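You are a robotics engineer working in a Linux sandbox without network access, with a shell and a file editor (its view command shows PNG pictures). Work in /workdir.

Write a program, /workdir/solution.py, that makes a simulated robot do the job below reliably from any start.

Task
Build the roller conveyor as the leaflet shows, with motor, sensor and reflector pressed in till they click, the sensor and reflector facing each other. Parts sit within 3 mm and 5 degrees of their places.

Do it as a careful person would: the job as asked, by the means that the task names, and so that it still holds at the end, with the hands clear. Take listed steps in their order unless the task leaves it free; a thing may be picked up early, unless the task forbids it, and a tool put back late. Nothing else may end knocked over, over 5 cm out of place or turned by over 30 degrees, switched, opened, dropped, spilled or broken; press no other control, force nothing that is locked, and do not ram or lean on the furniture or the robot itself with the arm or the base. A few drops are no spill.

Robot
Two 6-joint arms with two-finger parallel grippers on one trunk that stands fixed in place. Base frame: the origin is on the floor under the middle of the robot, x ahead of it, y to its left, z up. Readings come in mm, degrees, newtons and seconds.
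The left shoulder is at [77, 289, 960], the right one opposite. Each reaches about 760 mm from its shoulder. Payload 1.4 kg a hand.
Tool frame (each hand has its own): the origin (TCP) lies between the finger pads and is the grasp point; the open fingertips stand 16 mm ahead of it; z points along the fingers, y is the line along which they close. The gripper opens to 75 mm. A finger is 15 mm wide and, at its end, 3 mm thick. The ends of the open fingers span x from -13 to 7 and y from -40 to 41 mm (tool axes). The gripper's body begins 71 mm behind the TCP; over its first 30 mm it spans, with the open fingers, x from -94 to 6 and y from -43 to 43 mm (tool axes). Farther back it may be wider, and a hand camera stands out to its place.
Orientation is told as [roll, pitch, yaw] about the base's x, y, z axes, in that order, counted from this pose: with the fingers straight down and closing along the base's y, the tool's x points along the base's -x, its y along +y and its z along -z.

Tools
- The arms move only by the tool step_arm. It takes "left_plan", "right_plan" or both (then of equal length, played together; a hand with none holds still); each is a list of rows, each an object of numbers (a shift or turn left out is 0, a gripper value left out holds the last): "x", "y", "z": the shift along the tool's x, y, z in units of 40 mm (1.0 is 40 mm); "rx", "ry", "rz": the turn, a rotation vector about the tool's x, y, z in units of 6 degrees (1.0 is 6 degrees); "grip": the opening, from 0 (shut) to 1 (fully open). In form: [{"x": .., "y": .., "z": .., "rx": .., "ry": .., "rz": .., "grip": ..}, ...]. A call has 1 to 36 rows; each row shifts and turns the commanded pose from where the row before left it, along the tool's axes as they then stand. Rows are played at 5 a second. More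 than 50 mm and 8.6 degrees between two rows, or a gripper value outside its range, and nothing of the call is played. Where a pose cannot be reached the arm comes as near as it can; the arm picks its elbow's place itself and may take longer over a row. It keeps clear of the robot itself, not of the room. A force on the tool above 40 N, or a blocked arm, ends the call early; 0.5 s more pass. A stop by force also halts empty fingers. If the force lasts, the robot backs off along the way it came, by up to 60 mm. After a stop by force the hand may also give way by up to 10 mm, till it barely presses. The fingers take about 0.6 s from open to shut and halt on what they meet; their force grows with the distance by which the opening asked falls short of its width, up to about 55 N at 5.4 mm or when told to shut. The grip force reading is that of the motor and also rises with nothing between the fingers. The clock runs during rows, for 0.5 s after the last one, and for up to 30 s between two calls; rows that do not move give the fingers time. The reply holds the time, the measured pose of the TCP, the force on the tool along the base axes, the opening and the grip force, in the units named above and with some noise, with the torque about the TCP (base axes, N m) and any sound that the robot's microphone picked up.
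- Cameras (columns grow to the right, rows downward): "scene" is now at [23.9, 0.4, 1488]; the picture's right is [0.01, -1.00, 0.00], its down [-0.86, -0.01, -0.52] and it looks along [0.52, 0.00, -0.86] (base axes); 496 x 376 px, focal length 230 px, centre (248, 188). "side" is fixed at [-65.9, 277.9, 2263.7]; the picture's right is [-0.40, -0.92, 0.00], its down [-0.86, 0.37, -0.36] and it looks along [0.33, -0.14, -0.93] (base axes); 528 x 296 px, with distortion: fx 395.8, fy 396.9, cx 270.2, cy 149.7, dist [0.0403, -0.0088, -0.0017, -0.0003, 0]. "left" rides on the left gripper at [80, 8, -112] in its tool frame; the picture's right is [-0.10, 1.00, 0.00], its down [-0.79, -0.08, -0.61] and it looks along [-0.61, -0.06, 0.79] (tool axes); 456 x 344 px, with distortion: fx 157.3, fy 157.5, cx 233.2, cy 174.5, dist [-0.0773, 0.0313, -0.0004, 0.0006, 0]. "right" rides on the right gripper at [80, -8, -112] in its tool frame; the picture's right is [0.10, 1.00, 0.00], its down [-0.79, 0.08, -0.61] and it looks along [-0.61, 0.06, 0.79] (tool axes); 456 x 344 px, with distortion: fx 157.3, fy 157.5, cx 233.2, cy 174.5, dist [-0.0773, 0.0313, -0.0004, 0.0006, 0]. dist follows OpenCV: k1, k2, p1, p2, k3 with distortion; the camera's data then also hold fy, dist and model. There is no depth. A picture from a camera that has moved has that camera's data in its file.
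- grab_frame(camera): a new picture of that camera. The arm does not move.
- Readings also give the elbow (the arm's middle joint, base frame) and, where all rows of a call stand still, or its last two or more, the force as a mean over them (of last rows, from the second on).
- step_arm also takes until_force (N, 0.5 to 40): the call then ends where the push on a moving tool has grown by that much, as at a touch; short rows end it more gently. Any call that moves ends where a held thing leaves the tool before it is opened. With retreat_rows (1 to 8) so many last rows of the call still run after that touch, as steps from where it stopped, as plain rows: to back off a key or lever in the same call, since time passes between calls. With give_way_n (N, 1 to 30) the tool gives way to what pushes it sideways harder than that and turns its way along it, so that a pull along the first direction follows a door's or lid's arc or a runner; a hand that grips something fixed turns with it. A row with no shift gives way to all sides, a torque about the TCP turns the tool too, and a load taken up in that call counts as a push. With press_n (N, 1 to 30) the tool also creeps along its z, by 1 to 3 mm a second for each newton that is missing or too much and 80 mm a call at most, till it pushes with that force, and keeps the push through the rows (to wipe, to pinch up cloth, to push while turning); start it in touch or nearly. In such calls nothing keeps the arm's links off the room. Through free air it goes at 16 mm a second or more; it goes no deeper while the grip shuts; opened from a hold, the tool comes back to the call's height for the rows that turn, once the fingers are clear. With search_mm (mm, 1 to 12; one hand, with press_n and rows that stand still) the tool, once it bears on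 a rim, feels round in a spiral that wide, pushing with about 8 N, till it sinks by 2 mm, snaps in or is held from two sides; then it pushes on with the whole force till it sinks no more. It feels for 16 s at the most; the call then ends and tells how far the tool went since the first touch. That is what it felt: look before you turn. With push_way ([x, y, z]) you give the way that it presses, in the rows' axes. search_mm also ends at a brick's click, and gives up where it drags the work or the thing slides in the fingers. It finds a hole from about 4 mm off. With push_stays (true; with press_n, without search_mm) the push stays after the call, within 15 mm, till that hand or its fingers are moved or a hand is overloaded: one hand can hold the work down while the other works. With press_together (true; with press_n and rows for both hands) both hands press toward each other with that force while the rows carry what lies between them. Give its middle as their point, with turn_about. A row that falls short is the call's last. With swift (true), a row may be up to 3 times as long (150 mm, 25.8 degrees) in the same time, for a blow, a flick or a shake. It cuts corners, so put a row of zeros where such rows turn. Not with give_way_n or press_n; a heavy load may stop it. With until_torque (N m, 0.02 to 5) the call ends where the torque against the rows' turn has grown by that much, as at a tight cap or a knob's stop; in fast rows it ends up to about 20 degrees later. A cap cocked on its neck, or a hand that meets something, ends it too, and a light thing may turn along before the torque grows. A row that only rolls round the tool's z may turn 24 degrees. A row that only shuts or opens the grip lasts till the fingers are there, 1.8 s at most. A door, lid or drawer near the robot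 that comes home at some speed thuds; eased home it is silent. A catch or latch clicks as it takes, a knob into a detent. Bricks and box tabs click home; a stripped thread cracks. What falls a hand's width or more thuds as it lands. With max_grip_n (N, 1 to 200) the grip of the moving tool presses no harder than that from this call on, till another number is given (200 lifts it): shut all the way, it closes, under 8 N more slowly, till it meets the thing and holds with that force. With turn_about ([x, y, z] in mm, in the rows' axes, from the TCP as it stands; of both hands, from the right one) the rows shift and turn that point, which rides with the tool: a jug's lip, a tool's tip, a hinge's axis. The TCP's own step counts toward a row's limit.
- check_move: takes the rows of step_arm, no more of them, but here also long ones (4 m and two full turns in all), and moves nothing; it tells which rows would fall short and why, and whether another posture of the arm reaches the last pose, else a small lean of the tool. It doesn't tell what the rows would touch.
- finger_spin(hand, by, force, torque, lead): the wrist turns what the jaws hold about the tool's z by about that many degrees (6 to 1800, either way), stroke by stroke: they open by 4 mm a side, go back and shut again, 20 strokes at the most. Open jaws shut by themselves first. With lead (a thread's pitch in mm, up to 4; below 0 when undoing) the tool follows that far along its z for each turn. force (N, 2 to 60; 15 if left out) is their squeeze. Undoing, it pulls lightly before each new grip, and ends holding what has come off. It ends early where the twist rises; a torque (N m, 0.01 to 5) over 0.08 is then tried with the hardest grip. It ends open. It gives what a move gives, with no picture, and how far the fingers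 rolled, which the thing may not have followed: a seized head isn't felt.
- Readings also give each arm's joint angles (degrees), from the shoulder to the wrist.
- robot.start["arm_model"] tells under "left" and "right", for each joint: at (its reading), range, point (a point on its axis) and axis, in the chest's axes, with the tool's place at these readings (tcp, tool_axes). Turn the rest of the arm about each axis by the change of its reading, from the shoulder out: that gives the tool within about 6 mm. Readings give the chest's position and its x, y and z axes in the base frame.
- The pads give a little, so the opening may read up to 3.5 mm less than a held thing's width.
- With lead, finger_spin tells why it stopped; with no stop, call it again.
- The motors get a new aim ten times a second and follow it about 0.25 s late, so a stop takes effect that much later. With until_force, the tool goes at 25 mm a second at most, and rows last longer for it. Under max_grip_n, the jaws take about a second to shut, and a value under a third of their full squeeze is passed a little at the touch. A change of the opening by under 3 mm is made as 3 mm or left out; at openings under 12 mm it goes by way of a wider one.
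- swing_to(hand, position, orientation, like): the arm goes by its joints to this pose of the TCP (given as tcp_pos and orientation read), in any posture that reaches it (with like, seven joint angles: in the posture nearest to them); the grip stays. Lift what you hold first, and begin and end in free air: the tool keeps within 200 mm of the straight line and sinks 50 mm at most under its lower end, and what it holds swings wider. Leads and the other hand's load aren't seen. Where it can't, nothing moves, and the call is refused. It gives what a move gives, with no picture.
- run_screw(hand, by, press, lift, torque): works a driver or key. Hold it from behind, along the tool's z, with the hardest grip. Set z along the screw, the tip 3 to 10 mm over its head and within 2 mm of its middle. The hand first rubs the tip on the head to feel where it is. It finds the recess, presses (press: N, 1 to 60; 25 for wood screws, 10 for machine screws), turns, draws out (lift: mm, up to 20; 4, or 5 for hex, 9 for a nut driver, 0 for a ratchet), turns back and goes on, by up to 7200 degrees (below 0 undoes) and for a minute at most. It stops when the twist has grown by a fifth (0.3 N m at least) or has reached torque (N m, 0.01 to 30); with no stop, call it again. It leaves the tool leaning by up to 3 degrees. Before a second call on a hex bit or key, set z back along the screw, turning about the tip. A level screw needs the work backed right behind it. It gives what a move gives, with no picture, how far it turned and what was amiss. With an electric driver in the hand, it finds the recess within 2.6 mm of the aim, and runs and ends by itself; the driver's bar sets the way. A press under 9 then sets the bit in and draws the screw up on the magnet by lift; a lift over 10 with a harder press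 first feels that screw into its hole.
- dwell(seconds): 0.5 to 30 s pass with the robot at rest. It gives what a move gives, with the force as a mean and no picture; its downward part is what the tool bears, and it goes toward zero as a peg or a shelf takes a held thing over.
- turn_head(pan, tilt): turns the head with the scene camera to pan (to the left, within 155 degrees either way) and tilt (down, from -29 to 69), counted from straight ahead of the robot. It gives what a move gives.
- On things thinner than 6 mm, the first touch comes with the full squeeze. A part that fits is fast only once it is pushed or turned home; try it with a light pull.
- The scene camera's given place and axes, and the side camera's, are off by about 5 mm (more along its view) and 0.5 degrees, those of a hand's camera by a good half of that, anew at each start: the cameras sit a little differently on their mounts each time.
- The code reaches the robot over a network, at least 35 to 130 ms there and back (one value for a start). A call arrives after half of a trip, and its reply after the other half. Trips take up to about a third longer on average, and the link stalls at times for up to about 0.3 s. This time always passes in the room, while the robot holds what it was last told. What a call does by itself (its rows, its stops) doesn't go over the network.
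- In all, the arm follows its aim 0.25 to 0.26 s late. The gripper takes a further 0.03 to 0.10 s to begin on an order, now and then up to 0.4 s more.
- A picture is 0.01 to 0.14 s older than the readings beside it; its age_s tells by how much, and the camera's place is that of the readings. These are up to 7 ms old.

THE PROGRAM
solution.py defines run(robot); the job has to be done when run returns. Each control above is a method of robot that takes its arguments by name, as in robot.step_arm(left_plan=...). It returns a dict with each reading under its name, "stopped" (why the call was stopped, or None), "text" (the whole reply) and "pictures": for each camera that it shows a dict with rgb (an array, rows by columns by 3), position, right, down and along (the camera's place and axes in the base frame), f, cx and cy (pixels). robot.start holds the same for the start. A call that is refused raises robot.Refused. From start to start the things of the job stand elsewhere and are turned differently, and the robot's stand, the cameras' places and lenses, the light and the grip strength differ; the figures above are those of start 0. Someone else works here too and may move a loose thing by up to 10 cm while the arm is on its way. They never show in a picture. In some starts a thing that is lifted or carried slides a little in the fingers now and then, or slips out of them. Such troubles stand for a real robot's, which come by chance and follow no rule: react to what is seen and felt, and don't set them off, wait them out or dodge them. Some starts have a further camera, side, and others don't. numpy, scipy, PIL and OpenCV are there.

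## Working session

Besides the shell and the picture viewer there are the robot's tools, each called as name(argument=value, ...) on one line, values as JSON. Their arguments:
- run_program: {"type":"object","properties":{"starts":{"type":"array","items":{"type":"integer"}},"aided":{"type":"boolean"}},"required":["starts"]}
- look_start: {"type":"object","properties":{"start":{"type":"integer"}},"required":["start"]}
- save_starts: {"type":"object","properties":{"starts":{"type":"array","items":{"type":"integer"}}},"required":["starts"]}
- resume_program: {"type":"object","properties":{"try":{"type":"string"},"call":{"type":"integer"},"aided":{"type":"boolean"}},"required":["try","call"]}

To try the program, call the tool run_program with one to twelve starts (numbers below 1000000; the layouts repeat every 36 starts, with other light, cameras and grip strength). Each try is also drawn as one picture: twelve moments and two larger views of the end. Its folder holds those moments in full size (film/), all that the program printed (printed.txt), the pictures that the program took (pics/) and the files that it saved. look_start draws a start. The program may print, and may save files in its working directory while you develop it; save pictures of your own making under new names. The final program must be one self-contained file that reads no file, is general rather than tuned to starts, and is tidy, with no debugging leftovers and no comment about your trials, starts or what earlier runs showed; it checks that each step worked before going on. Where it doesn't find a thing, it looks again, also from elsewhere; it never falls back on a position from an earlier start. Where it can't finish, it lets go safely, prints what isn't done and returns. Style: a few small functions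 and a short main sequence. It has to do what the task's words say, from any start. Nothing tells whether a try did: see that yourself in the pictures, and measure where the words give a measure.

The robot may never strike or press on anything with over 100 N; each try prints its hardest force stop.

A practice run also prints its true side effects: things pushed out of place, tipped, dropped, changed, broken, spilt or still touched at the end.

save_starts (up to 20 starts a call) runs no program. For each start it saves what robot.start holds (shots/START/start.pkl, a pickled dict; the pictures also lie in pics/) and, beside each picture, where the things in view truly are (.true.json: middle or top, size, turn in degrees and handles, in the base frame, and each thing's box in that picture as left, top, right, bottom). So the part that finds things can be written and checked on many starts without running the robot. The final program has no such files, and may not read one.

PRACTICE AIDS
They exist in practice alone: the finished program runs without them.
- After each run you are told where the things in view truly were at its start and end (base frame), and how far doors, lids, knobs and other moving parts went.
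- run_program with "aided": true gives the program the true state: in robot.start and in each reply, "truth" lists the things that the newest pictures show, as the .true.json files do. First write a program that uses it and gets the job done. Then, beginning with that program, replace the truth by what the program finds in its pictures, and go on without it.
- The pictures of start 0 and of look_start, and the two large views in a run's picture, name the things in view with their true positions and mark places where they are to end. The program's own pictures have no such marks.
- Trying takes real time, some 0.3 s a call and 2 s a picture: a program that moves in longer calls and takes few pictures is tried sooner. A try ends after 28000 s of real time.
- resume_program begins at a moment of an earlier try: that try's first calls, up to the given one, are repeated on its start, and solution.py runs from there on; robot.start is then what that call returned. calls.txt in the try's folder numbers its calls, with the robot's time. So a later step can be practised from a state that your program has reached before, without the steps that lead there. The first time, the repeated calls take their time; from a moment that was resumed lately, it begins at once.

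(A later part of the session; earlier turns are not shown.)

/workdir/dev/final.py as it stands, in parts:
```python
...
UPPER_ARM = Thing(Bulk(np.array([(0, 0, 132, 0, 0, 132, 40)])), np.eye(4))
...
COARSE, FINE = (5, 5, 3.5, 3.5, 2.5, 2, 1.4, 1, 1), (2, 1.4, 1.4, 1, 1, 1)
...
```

View /workdir/view/a.png

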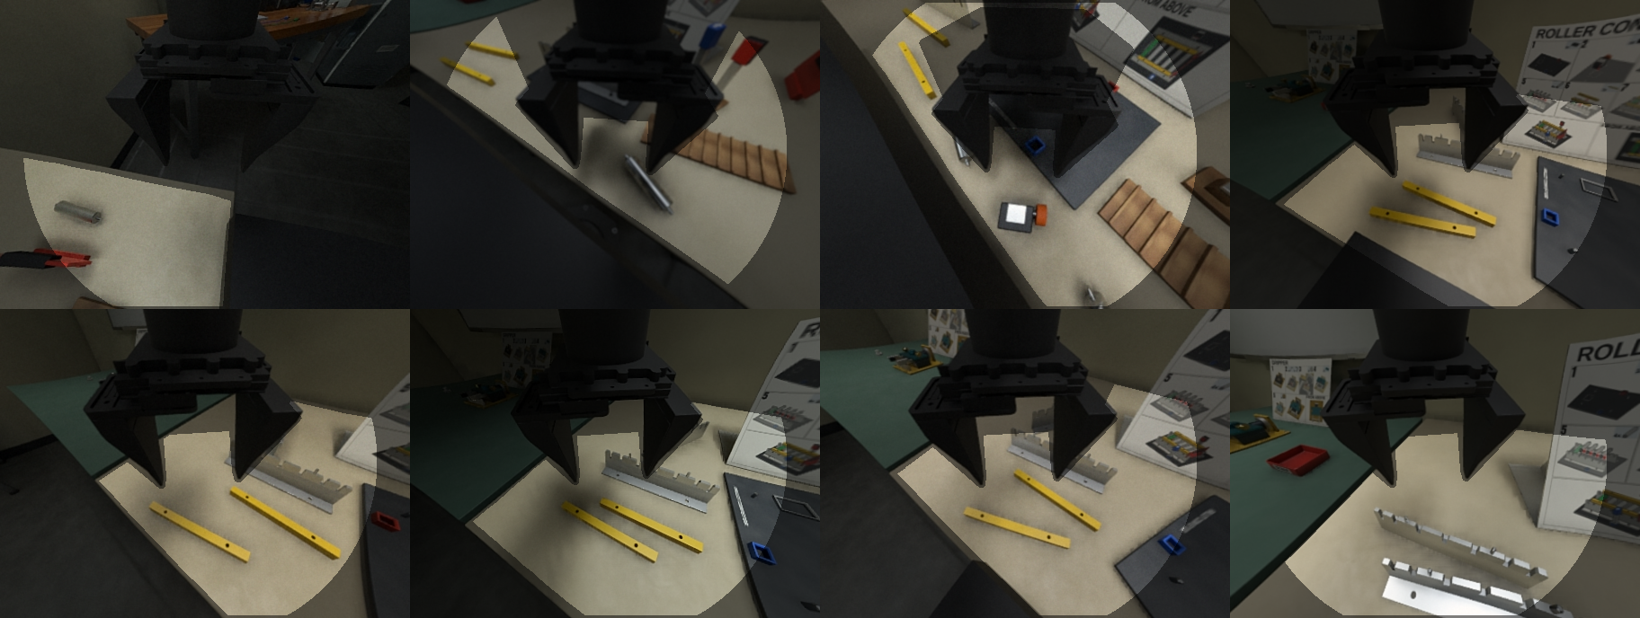

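```bash
cd /workdir; ls; cat solution.py; wc -l src/*.py dev/final.py; ls runs | tail -15
```

```text
dev
pics
runs
shots
solution.py
src
start0
view
import sys; sys.path.insert(0,'/workdir/dev')
def run(robot):
    from harness import job
    job(robot,troubles=8)
    69 src/p1_base.py
   174 src/p2_arm.py
   284 src/p3_shapes.py
   222 src/p4_plan.py
   142 src/p5_vision.py
   299 src/p6_hand.py
   252 src/p7_find.py
   231 src/p8_cell.py
   656 src/p9_work.py
  2283 dev/final.py
  4612 total
035_start131
035_start134
035_start138
036_start112
036_start134
036_start138
036_start144
036_start145
036_start147
036_start149
036_start150
036_start151
036_start152
036_start154
036_start155
```

```bash
cd /workdir
sed -n 1,530p dev/final.py
```

```text
"""Build the roller conveyor of the leaflet with two arms and their hand cameras."""
import contextlib
import copy
import functools
import itertools
import re
from collections import namedtuple

import cv2
import numpy as np
from numpy.linalg import inv, norm

cv2.setNumThreads(1)

TABLE = 740.0
DOWN = np.diag([-1.0, 1.0, -1.0, 1.0])     # tool axes with the fingers straight down


class Trouble(Exception):
    """A step did not work."""


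# ---------------------------------------------------------------- poses (4 x 4, mm and degrees)

def shift(x=0.0, y=0.0, z=0.0):
    x, y, z = np.broadcast_arrays(x, y, z)
    T = np.tile(np.eye(4), x.shape + (1, 1))
    T[..., :3, 3] = np.stack([x, y, z], -1)
    return T


def turn(axis, degrees):
    a = np.radians(degrees)
    i, j = ('xyz'.index(axis) + 1) % 3, ('xyz'.index(axis) + 2) % 3
    T = np.tile(np.eye(4), np.shape(a) + (1, 1))
    T[..., i, i] = T[..., j, j] = np.cos(a)
    T[..., j, i], T[..., i, j] = np.sin(a), -np.sin(a)
    return T


def flat(x, y, z, yaw):
    return shift(x, y, z) @ turn('z', yaw)


def twist(v):
    """The pose of a small motion: shift in mm, rotation vector in radians."""
    T = shift(*v[:3])
    T[:3, :3] = cv2.Rodrigues(np.array(v[3:], float))[0]
    return T


def untwist(T):
    return np.r_[T[:3, 3], cv2.Rodrigues(np.ascontiguousarray(T[:3, :3]))[0].ravel()]


def apply(T, points):
    return points @ np.swapaxes(T[..., :3, :3], -1, -2) + T[..., None, :3, 3]


def yaw_of(T):
    return np.degrees(np.arctan2(T[..., 1, 0], T[..., 0, 0]))


def gap(A, B):
    """How far apart two poses are, in mm and in degrees."""
    d = untwist(inv(A) @ B)
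    return norm(d[:3]), np.degrees(norm(d[3:]))


# ---------------------------------------------------------------- the arms

class Chain:
    """Kinematics of one arm. Joints count alike for both arms, from the upright reference posture."""

    REFERENCE = np.array([0, 0, 90, 90, 90, 0.0])
    USED = [0, 1, 3, 4, 5, 6]

    def __init__(self, start, side):
        model = start['arm_model'][side]
        points, axes = (np.array(model[k], float)[self.USED] for k in ('point', 'axis'))
        points += start['chest position']
        tcp = np.add(model['tcp'], start['chest position'])
        for i, angle in enumerate(self.REFERENCE - np.array(model['at'])[self.USED]):
            R = cv2.Rodrigues(axes[i] * np.radians(angle))[0]
            tcp = R @ (tcp - points[i]) + points[i]
            points[i + 1:] = (points[i + 1:] - points[i]) @ R.T + points[i]
            axes[i + 1:] = axes[i + 1:] @ R.T
        self.sign = np.sign(axes.sum(1))
        self.base = np.r_[points[0, :2], points[1, 2]]
        self.place = shift(*self.base)
        wrist = np.r_[points[3, :2], points[4, 2]]
        self.links = np.diff([self.base, points[1], points[2], points[3], wrist, tcp], axis=0) * [1, 0, 1]
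        self.low, self.high = np.sort(self.joints(np.array(model['range']).T), axis=0)
        self.low[2] = -71      # the elbow is almost straight there

    def joints(self, reading):
        return (np.array(reading)[..., self.USED] - self.REFERENCE) * self.sign

    def frames(self, q):
        """The frames of the six joints and of the tool."""
        q = np.asarray(q, float)
        T, out = self.place, []
        for i, (axis, link) in enumerate(zip('zyyyxz', [np.zeros(3), *self.links[:4], np.zeros(3)])):
            T = T @ shift(*link) @ turn(axis, q[..., i])
            out.append(T)
        return np.stack(out + [T @ shift(*self.links[4]) @ DOWN], -3)

    def pose(self, q):
        return self.frames(q)[..., 6, :, :]

    def solve(self, T):
        """Joint angles for tool poses, NaN where the arm is too short."""
        W = inv(self.place) @ T @ DOWN @ shift(*-self.links[4])
        x, y, z = np.moveaxis(W[..., :3, 3], -1, 0)
        heading = np.arctan2(y, x)
        M = turn('z', -np.degrees(heading)) @ W
        pitch = np.arctan2(M[..., 0, 2], M[..., 2, 2])
        r = np.hypot(x, y) - self.links[0, 0] - self.links[3, 2] * np.sin(pitch)
        z = z - self.links[3, 2] * np.cos(pitch)
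        a, b = norm(self.links[1]), norm(self.links[2])
        with np.errstate(invalid='ignore'):
            bend = np.arccos((r * r + z * z - a * a - b * b) / (2 * a * b))
        shoulder = np.arctan2(r, z) - np.arctan2(b * np.sin(bend), a + b * np.cos(bend))
        elbow = bend - np.arctan2(self.links[2, 0], self.links[2, 2])
        return np.degrees(np.stack([heading, shoulder, elbow, pitch - shoulder - elbow,
                                    -np.arcsin(np.clip(M[..., 1, 2], -1, 1)),
                                    np.arctan2(M[..., 1, 0], M[..., 1, 1])], -1))

    def levers(self, q, point):
        """Rows of [motion of the point in mm, axis] for a radian of each joint."""
        F = self.frames(q)[..., :6, :, :]
        axes = np.stack([F[..., i, :3, k] for i, k in enumerate([2, 1, 1, 1, 0, 2])], -2)
        return np.concatenate([np.cross(axes, np.asarray(point)[..., None, :] - F[..., :3, 3]), axes], -1)


STIFFNESS = np.array([80, 80, 80, 10, 10, 10]) * 1000.0      # N mm per radian
PLAY = np.array([0.17, 0, 0, 0, 0, 0])                       # degrees that a motor turns either way before its link follows


def paced(path, top=8.0):
    """Joint vectors along a path, one a row, that gather speed and lose it gently."""
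    path = np.array(path)
    way = np.r_[0, np.cumsum(np.abs(np.diff(path, axis=0) * [1, 1, 1, 1.3, 1.3, 0.9]).max(1) + 1e-9)]
    steps = [0.5]
    while 2 * sum(steps) < way[-1]:
        steps.append(min(steps[-1] + 1.3, top))
    marks = np.cumsum(steps + steps[::-1] if way[-1] > 0.6 else [1])
    return list(np.array([np.interp(marks * way[-1] / marks[-1], way, joint) for joint in path.T]).T)


class Drive:
    """Moves one arm's joints, as they are read. Friction makes each joint trail its aim by a band."""

    def __init__(self, robot, side):
        self.robot, self.side = robot, side
        self.model = Chain(robot.start, side)
        self.q = self.reading = self.aim = self.model.joints(robot.start[side + '_joint angles'])
        self.read(robot.start)
        self.bias = np.zeros(6)      # the middle of the band, from the reading
        self.clicked = False
        self.lost = False            # after a stop the aim is known only roughly

    def read(self, reply):
        roll, pitch, yaw = reply[self.side + '_orientation']
        T = shift(*reply[self.side + '_tcp_pos']) @ turn('z', yaw) @ turn('y', pitch) @ turn('x', roll) @ DOWN
        rough, fine = self.model.joints(reply[self.side + '_joint angles']), self.model.solve(T)
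        self.accept(fine if np.abs(fine - rough).max() < 0.3 else rough)
        self.width = reply[self.side + '_grip_width']

    def accept(self, reading):
        self.reading, self.q = reading, np.clip(self.q, reading - PLAY, reading + PLAY)

    @property
    def band(self):
        reach = norm(self.model.frames(self.q)[3, :2, 3] - self.model.base[:2])
        return np.array([0.47, np.interp(reach, (270, 490), (0.95, 1.5)), 0.7, 0.62, 0.6, 0.5])

    def grip(self, opening):
        self.play([self.aim] * 2, opening)

    def relax(self):
        """Stop pushing."""
        self.play(np.linspace(self.aim, self.q + self.bias, 3)[1:])

    def bend(self, force, point):
        """How far the joints' springs bend when a point that rides with the tool pushes with this force."""
        return np.degrees(self.model.levers(self.q, apply(self.model.pose(self.q), point[None])[0])[:, :3] @ force / STIFFNESS)

    def push(self, *bends):
        """Press on what the tool touches, by aiming each joint beyond its place."""
        aims = self.q + self.bias + bends + np.clip(3 * np.array(bends), -self.band, self.band)
        self.play([*np.linspace(self.aim, aims[0], 5)[1:], *aims, aims[-1]])

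    def swing(self, q):
        """Go to these joints through free air; afterwards the aim is known exactly."""
        T = self.model.pose(q) @ DOWN
        angles = np.degrees([np.arctan2(T[2, 1], T[2, 2]), -np.arcsin(T[2, 0]), np.arctan2(T[1, 0], T[0, 0])])
        like = np.insert(q * self.model.sign + Chain.REFERENCE, 2, 0).tolist()
        with contextlib.suppress(self.robot.Refused):
            self.read(self.robot.swing_to(hand=self.side, position=T[:3, 3].tolist(), orientation=angles.tolist(), like=like))
            self.aim, self.bias, self.lost = q, np.zeros(6), False

    def play(self, aims, opening=None):
        """Send the aim through these joint vectors, one row each or more where a step is too long."""
        rows, last = [], self.aim
        for aim in np.clip(aims, self.model.low + 1, self.model.high - 1):
            poses = self.model.pose(np.linspace(last, aim, 9))
            mm, degrees = 8 * np.max([gap(A, B) for A, B in zip(poses, poses[1:])], 0)
            count = int(max(mm / 45, degrees / 8, np.abs(aim - last).max() / 9)) + 1
            rows += list(np.linspace(last, aim, count + 1)[1:])
            last = aim
        for first in range(0, len(rows), 36):
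            part = np.array([self.aim] + rows[first:first + 36])
            poses = self.model.pose(part)
            steps = [untwist(T) / np.repeat([40, np.radians(6)], 3) for T in inv(poses[:-1]) @ poses[1:]]
            plan = [dict(zip(('x', 'y', 'z', 'rx', 'ry', 'rz'), s.tolist())) for s in steps]
            if opening is not None:
                plan[0]['grip'] = float(opening) / 75
            reply = self.robot.step_arm(**{self.side + '_plan': plan})
            self.read(reply)
            self.aim = part[-1]
            self.clicked |= bool(re.search('heard:.*(snap|click)', reply['text']))
            if reply['stopped']:
                self.aim, self.bias, self.lost = self.reading, np.zeros(6), True
            elif 'out of reach' in reply['text']:
                self.lost = True
                self.swing(self.q + max(0, -62 - self.q[2]) * np.array([0, -0.5, 1, -0.5, 0, 0]))
            if reply['stopped'] or 'out of reach' in reply['text']:
                raise Trouble(f'the {self.side} arm was held up')

    def follow(self, path, opening=None, bend=None):
        """Lead the joints along a path, each aim ahead of its joint by the band. In free air, learn where that lies."""
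        band, before, last, lead, aims = self.band, self.q, self.q, np.zeros(6), []
        for q in path:
            goes = np.abs(q - last) > [0.03, 0.04, 0.04, 0.06, 0.06, 0.08]
            lead, last = np.where(goes, np.sign(q - last) * band, lead), np.where(goes, q, last)
            aims.append(last + lead + self.bias + (0 if bend is None else bend))
        self.play(aims + aims[-1:], opening)
        if bend is None:
            ahead = self.aim - self.q
            went = ((self.q - before) * lead > 0) & (np.abs(self.q - before) > 0.1) & (np.abs(lead) >= band)
            self.bias = np.clip(self.bias + 0.4 * went * (ahead - lead - self.bias), ahead - 1.4 * band, ahead + 1.4 * band)
# ---------------------------------------------------------------- shapes of the things

class Solid:
    """A convex polygon drawn out along an axis."""

    def __init__(self, colour, polygon, low, high, axis=2, smooth=False):
        polygon = np.array(polygon, np.float32)
        polygon = polygon if cv2.contourArea(polygon, True) > 0 else polygon[::-1]
        e = np.eye(3)[axis]
        ring = polygon @ np.eye(3)[[(axis + 1) % 3, (axis + 2) % 3]]
        A, B = ring + low * e, ring + high * e
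        N = np.cross(np.roll(ring, -1, 0) - ring, e)
        N /= norm(N, axis=1)[:, None]
        self.colour, self.corners, self.axis = colour, np.r_[A, B], e
        self.planes = np.r_[np.c_[N, (N * A).sum(1)], [np.r_[e, high], np.r_[-e, -low]]]
        self.edges = []      # two ends, the normals of the two faces, whether it shows only as an outline
        for i in range(len(N)):
            self.edges += [(A[i - 1], A[i], N[i - 1], -e, False), (B[i - 1], B[i], N[i - 1], e, False),
                           (A[i], B[i], N[i - 1], N[i], smooth)]

    def holds(self, points, slack=0.0):
        return (points @ self.planes[:, :3].T - self.planes[:, 3]).max(1) < slack

    def patches(self, step):
        """Rows of [point, normal, area] spread over the faces."""
        for plane in self.planes:
            n = plane[:3]
            u = np.roll(self.axis, 1) if abs(n @ self.axis) > 0.5 else self.axis
            axes = np.array([u, np.cross(n, u)])
            face = self.corners[np.abs(self.corners @ n - plane[3]) < 1e-3] @ axes.T
            size = np.ptp(face, axis=0)
            counts = np.ceil(size / step).astype(int)
            cells = (np.array(list(np.ndindex(*counts))) + 0.5) * size / counts + face.min(0)
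            for point in cells @ axes + n * plane[3]:
                if self.holds(point[None], 1e-3)[0]:
                    yield np.r_[point, n, (size / counts).prod()]


def box(colour, x, y, z):
    """Each extent is a pair of bounds or a half width."""
    (x0, x1), (y0, y1) = [(-v, v) if np.isscalar(v) else v for v in (x, y)]
    return Solid(colour, [(x0, y0), (x1, y0), (x1, y1), (x0, y1)], *z)


def circle(a, b, radius, count):
    t = np.arange(count) * 2 * np.pi / count
    return np.c_[np.cos(t), np.sin(t)] * radius * (1 + (np.pi / count) ** 2 / 4) + (a, b)


def rod(colour, a, b, radius, low, high, axis=2, count=8):
    return Solid(colour, circle(a, b, radius, count), low, high, axis, smooth=True)


def socket(colour, x, y, outer, wall, z):
    (x0, x1), (y0, y1) = (x - outer[0], x + outer[0]), (y - outer[1], y + outer[1])
    return ([box(colour, (x0, x1), span, z) for span in ((y0, y0 + wall), (y1 - wall, y1))]
            + [box(colour, span, (y0 + wall, y1 - wall), z) for span in ((x0, x0 + wall), (x1 - wall, x1))])


def hole(x, y, z, radius):
    """The edges round a hole in a level face."""
    points, up = np.c_[circle(x, y, radius, 10), np.full(10, z)], np.array([0, 0, 1.0])
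    return [(points[i - 1], points[i], up, up, False) for i in range(10)]


class Shape:
    """Points along the edges and on the faces of some solids, to be compared with pictures."""

    def __init__(self, solids, marks=(), step=5.0):
        self.solids = solids
        self.corners = np.concatenate([s.corners for s in solids])
        self.middle = (self.corners.min(0) + self.corners.max(0)) / 2
        self.radius = norm(self.corners - self.middle, axis=1).max()
        rows = []
        for a, b, n1, n2, smooth in [e for s in solids for e in s.edges] + list(marks):
            length = norm(b - a)
            count = max(1, round(length / step))
            rows += [np.r_[a + (b - a) * (k + 0.5) / count, (b - a) / length, n1, n2, smooth, length / count]
                     for k in range(count)]
        rows = np.array(rows)
        P, t, n1, n2 = (rows[:, i:i + 3] for i in (0, 3, 6, 9))
        bend = (n1 * n2).sum(1)[:, None]
        across = [(m * bend - n) / np.sqrt(np.maximum(1 - bend ** 2, 1e-9)) for m, n in ((n1, n2), (n2, n1))]
        first, second = self.holds(P + 0.05 * (n1 + across[0])), self.holds(P + 0.05 * (n2 + across[1]))
        ahead = self.holds(P + 0.05 * (n1 + n2))
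        keep = (~first & ~second & ~ahead) | ((first ^ second) & ahead & (rows[:, 12] == 0))
        self.points, self.tangents, self.normals = P[keep], t[keep], np.stack([n1, n2])[:, keep]
        self.smooth, self.lengths, self.drawn = rows[keep, 12] > 0, rows[keep, 13], bend[keep, 0] > 0.999
        faces = [(row, s.colour) for s in solids for row in s.patches(step if step < 4 else 2 * step)]
        faces = [(row, colour) for row, colour in faces if not self.holds(row[None, :3] + 0.05 * row[3:6])[0]]
        self.patches, self.colours = np.array([f[0] for f in faces]), np.array([f[1] for f in faces])

    def holds(self, points):
        return np.any([s.holds(points) for s in self.solids], 0)

    def hides(self, eye, points, grow=-0.08):
        """Which points the solids hide from the eye, all in the shape's frame."""
        hidden = np.zeros(len(points), bool)
        for solid in self.solids:
            N, d = solid.planes[:, :3], solid.planes[:, 3:] + grow
            here, there = N @ points.T - d, (N @ eye)[:, None] - d
            t = here / (here - there + 1e-12)
            enter = np.where(here > 0, np.where(there > 0, 2, t), 0).max(0)
            hidden |= enter < np.where((here <= 0) & (there > 0), t, 1).min(0)
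        return hidden


def bed_shape():
    solids = [box('slate', 140, 105, (-7.5, 0))]
    solids += [rod('steel', x, y, 2.5, 0, 12.6) for x in (-80, 80) for y in (-61, 61)]
    solids += socket('red', 40, 88, (10.5, 10.5), 3, (0, 12.2)) + socket('blue', 40, -88, (10.5, 10.5), 3, (0, 12.2))
    return Shape(solids + socket('steel', -80, 0, (17.6, 23.7), 2.4, (0, 4.6)))


def frame_shape():
    cuts = [(-106, 2.4)] + [(x, 3.4) for x in SLOTS] + [(106, 2.4)]
    ends = [-120] + [x + s * w for x, w in cuts for s in (-1, 1)] + [120]
    teeth = [Solid('steel', [(42.7, a), (55.1, a), (58.3, a + 2), (58.3, b - 2), (55.1, b), (42.7, b)], -3, 3, axis=1)
             for a, b in zip(ends[::2], ends[1::2])]
    pins = [rod('steel', x, 0, 2.5, 58.3, 69.7) for x in (-60, 60)]
    return Shape([box('steel', 120, 3, (0, 42.7)), box('steel', 120, (3, 26), (0, 5))] + teeth + pins,
                 hole(-80, 15, 5, 3.6) + hole(80, 15, 5, 3.6))


def roller_shape(colour):
    return Shape([rod(colour, 0, 0, 11, -40.5, 40.5, axis=0, count=16)]
                 + [rod('steel', 0, 0, 2.5, *span, axis=0) for span in ((-52, -40.5), (40.5, 52))], step=4)


def motor_shape():
    return Shape([box('black', 20, 14, (0, 30)), box('steel', 11, 14.1, (8.6, 30.1)),
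                  rod('orange', 0, 21, 13, 25, 37, axis=0, count=16)], step=3)


def post_shape(*head):
    return Shape([box('steel', 7, 7, (0, 10)), box('steel', 12, 12, (10, 14)), box('steel', 7, 7, (14, 74)), *head], step=3)


def leaflet_shape():
    face = np.array([(0, 0), (265, 135), (264, 137), (-1, 2)])
    return Shape([Solid('paper', face, -210, 210, axis=1)], step=12)


def grasps(width, points, pitches, spins=(0, 180), facing=np.eye(4)):
    """Tool poses on a part, with the pads' middle at these (x, z), each with its width and its cost."""
    return [(facing @ shift(x, 0, z) @ turn('z', spin) @ turn('y', pitch) @ DOWN @ shift(z=-PAD), width,
             extra + (min(abs(pitch), 45) / 30) ** 2)
            for x, z, extra in points for spin in spins for pitch in pitches]


def sideways(width, height, points, sides=(-90, 90)):
    """Grasps on the top and the bottom of a part that has fallen on its side."""
    return [g for side in sides for g in grasps(width, points, PITCHES, facing=shift(z=height) @ turn('x', side))]


def give(leans, skews=(0,), lean_cost=1.0):
    """Leans and skews of the hand which a part follows as the fingers shut, cheapest first, with their cost."""
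    return sorted([(lean, skew, lean_cost * (lean / 12) ** 2 + (skew / 12) ** 2 + bool(lean or skew))
                   for lean in leans for skew in skews], key=lambda option: option[2])


def tipped(degrees, half_width):
    """A part's pose on one of its long bottom edges, from which it falls flat, and the cost of that."""
    edge = shift(y=-np.sign(degrees) * half_width)
    return edge @ turn('x', degrees) @ inv(edge), (degrees / 15) ** 2


def lying(axis, *angles):
    """Poses of a post that has fallen over and lies on its collar."""
    return [shift(z=12) @ turn(axis, angle) @ shift(z=-12) for angle in angles]


class Kind:
    """What all things of one sort share. Parts lie along their x; posts face along it."""

    def __init__(self, name, shape, bulk, grips=(), slack=give([0]), rests=(np.eye(4),), tips=(), half_turn=False):
        self.name, self.shape, self.slack, self.rests, self.half_turn = name, shape, slack, rests, half_turn
        self.tips = [(np.eye(4), 0), *tips]
        self.twins = [np.eye(4)] + [turn('z', 180)] * (not half_turn)      # turns after which it looks much the same
        self.falls = []                          # further poses in which it may lie after a fall
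        self.marking = ()                        # the light and the dark colour that tell these apart
        self.bulk = np.array(bulk, float)        # rounded boxes: middle, half size, radius
        self.balls = np.c_[shape.points[::4], np.zeros(len(shape.points[::4]))]
        self.grips, self.widths, self.costs = [np.array(v) for v in zip(*grips)] or [None] * 3


MOUNT_POSE = shift(z=820)
PAD = 8.0                                        # the pads' middle lies this far ahead of the TCP
SLOTS = [-80, -40, 0, 40, 80]
PITCHES = [-50, -42, -34, -26, -18, -9, 0, 12, 24, 34]
ALL_ROUND = range(-180, 180, 9)
LEANS, SKEWS = [0, -10, 10, -20, 20, -30, 30], [0, -15, 15, -30, 30]
GIVE_FAR = give(LEANS + [-38, 38], SKEWS + [-45, 45])
STEEP_PITCHES = [-66, -58] + PITCHES + [44]
SHAFT_GRASPS = [(tool @ shift(z=-4), width, cost) for tool, width, cost in
                grasps(14, [(0, 55, 1)], STEEP_PITCHES[:4] + [-130, -110, -90, -76, 76, 90, 110, 130], (0, 90, 180, 270))]
POST_BULK = [(0, 0, 37, 7, 7, 37, 0), (0, 0, 12, 12, 12, 2, 0)]

BED = Kind('bed', bed_shape(), [(0, 0, -15, 140, 105, 15, 0), (40, 88, 6, 10.5, 10.5, 6, 0),
                                (40, -88, 6, 10.5, 10.5, 6, 0), (-80, 0, 2, 17.6, 23.7, 2.6, 0)]
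           + [(x, y, 6, 0, 0, 6, 2.5) for x in (-80, 80) for y in (-61, 61)],
           [g for y in (-88, 88) for g in grasps(21, [(0, 12, 0)], PITCHES[:4], (0, 90, 180, 270), shift(40, y))],
           rests=[shift(z=11.3)])
LEAFLET = Kind('leaflet', leaflet_shape(), [(100 + z / 4, 0, z + 13, 100 - z / 4, 212, 14, 0) for z in range(0, 260, 27)])
MOUNT = Kind('mount', Shape([box('black', 160, 430, (0, 70))], step=60), [(0, 0, 35, 165, 430, 38, 0)])
CRADLE = Kind('cradle', Shape([box('wood', 115, 35, (0, 9))], step=7), [(0, 0, 6, 115, 35, 6.5, 0)], half_turn=True)
STAND = Kind('stand', Shape([box('wood', 60, 25, (0, 8))]), [(0, 0, 4, 60, 25, 4, 0), (0, 0, 9, 44, 12, 9, 0)],
             half_turn=True)
FRAME = Kind('side frame', frame_shape(),
             [(0, 0, 29.5, 120, 3, 29.5, 0), (0, 14.5, 2.5, 120, 11.5, 2.5, 0)]
             + [(x, 0, 63, 0, 0, 4.5, 2.5) for x in (-60, 60)],
             grasps(6, [(x, 40, (x / 40) ** 2) for x in (0, -20, 20, -55, 55, -95, 95)], PITCHES)
             + sideways(5, 2.5, [(-30, 17, 0), (30, 17, 0)], [-90])
             + sideways(58.3, 29, [(x, z, z / 2) for x in (-20, 20) for z in (2, 6)], [90])
             + grasps(64.5, [(-20, 10, 4), (20, 10, 4)], PITCHES, facing=shift(0, 16.4, 31) @ turn('x', 110.2)),
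             give(LEANS, SKEWS))
RAIL = Kind('guide rail', Shape([box('yellow', 95, 7, (0, 16))] + [rod('hole', x, 0, 3, -0.1, 16.1) for x in (-60, 60)],
                                hole(-60, 0, 16.1, 3) + hole(60, 0, 16.1, 3)),
            [(0, 0, 8, 95, 7, 8, 0)],
            grasps(14, [(x, z, (x / 30) ** 2 + 2 * (z > 11)) for x in (0, -30, 30, -70, 70) for z in (11, 14)], PITCHES)
            + sideways(16, 8, [(-45, 3, 0), (45, 3, 0)]),
            give(LEANS, SKEWS), half_turn=True)
ROLLERS = ROLLER, DRIVE_ROLLER = tuple(
    Kind(name, roller_shape(colour), [(0, 0, 0, 34, 0, 0, 11), (0, 0, 0, 50, 0, 0, 2.5)],
         grasps(22, [(x, z, (x / 15) ** 2 + (z / 3) ** 2) for x in (0, -25, 25) for z in (0, 2.5, 4.5)], PITCHES),
         give(LEANS + [-38, 38], SKEWS + [-45, 45], 0.5), [shift(z=11)], [tipped(a, 0) for a in (-20, 20)], True)
    for name, colour in (('steel roller', 'steel'), ('drive roller', 'green')))
STOP = Kind('end stop', Shape([box('red', 56, 1.8, (14, 59.8)), box('red', 41.4, 7, (0, 14)),
                               box('black', 30, 5.5, (42, 60))], step=4),
            [(0, 0, 37, 56, 2, 23, 0), (0, 0, 7, 41.5, 7, 7, 0), (0, 0, 51, 30, 5.5, 9, 0)],
            grasps(11, [(x, 50, (x / 15) ** 2) for x in (0, -18, 18)], PITCHES) + grasps(3.6, [(-47, 50, 9), (47, 50, 9)], PITCHES)
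            + sideways(60, 30, [(-21, 3, 0), (21, 3, 0)]), give(LEANS, SKEWS), half_turn=True)
MOTOR = Kind('motor', motor_shape(), [(0, 0, 15, 20, 14, 15, 0), (31, 0, 21, 3, 8, 8, 4)],
             grasps(28, [(0, 20, 0)], STEEP_PITCHES)
             + grasps(57, [(0, 0, 1)], ALL_ROUND, facing=flat(8.5, 0, 19, 90))
             + [g for s in (-90, 90) for g in grasps(30, [(0, 3, 0), (0, 8.5, 4), (-13, 8.5, 12), (13, 8.5, 12)], STEEP_PITCHES,
                                                       facing=shift(z=15) @ turn('x', s))],
             give(LEANS[:5], SKEWS), [np.eye(4), shift(z=31.7) @ turn('y', -5.1) @ turn('x', 180)]
             + [shift(z=14) @ turn('x', s) for s in (-90, 90)],
             [tipped(a, 14) for a in (-25, -12, 12, 25)])
SENSOR = Kind('sensor', post_shape(box('blue', 13, 10, (74, 104)), box('paper', (-9.3, 0.5), 2.9, (104, 104.2)),
                                   Solid('paper', [(0.5, -7.7), (11.4, 0), (0.5, 7.7)], 104, 104.2)),
              POST_BULK + [(1, 0, 89, 14, 10, 15, 0)],
              grasps(20, [(0, 88, 0)], STEEP_PITCHES) + SHAFT_GRASPS
              + grasps(27, [(0.5, 92, 1)], STEEP_PITCHES, (90, 270)), give([0, -6, 6]),
              [np.eye(4)] + lying('x', -91.3, 91.3) + lying('y', -89.3, 88.5))
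REFLECTOR = Kind('reflector', post_shape(box('black', 5, 14, (74, 104)), box('red', (5, 7), 13, (75, 103))),
                 POST_BULK + [(1, 0, 89, 6, 14, 15, 0)],
                 grasps(28, [(0, 88, 0.5)], STEEP_PITCHES) + SHAFT_GRASPS
                 + grasps(12, [(1, 88, 0)], STEEP_PITCHES, (90, 270)), give([0, -6, 6]),
                 [np.eye(4)] + lying('x', -88.3, 88.3) + lying('y', -94.4, 93.2))
FRAME.falls = [shift(z=3) @ turn('x', 90), shift(z=26.1) @ turn('x', -110.2)]
STOP.falls = [shift(z=7) @ turn('x', angle) for angle in (-91.7, 91.7)]
RAIL.falls = [shift(z=7) @ turn('x', angle) for angle in (-90, 90)]
POSTS = SENSOR, REFLECTOR
LEAFLET.twins, MOTOR.twins = [np.eye(4)], [shift(z=15) @ turn('x', a) @ shift(z=-15) for a in (0, 90, 180, 270)]
MOTOR.marking, SENSOR.marking, REFLECTOR.marking = ('steel', 'black'), ('paper', 'blue'), ('red', 'black')
RAIL.marking = 'yellow', 'hole'


class Thing:
    def __init__(self, kind, pose):
        self.kind, self.pose = kind, pose
        self.fitted = False
        self.belief = float(kind in (BED, LEAFLET, MOUNT))      # that it is there: a clear view from near by makes it 1
        self.score = 0.0         # its best match in a view from near by
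        self.votes = 0.0         # for each of its twins, from close views
        self.failed = []         # grasps that did not work on it
        self.tries = 0           # how often it has been lowered onto its seat

    @property
    def sure(self):
        return self.belief > 0

    @property
    def middle(self):
        return apply(self.pose, self.kind.shape.middle[None])[0]

    def spots(self, count=12):
        """Some points spread over the thing."""
        points = self.kind.shape.points
        return apply(self.pose, points[np.linspace(0, len(points) - 1, count).astype(int)])


# ---------------------------------------------------------------- where a hand can go

Bulk = namedtuple('Bulk', 'bulk')
FINGER = [(14.5, -7, 3), (8, -12, 4.3), (0, -16, 5.7), (-11, -24, 7.7), (-23, -35, 12.5), (-36, -49, 18), (-48, -72, 23)]
```

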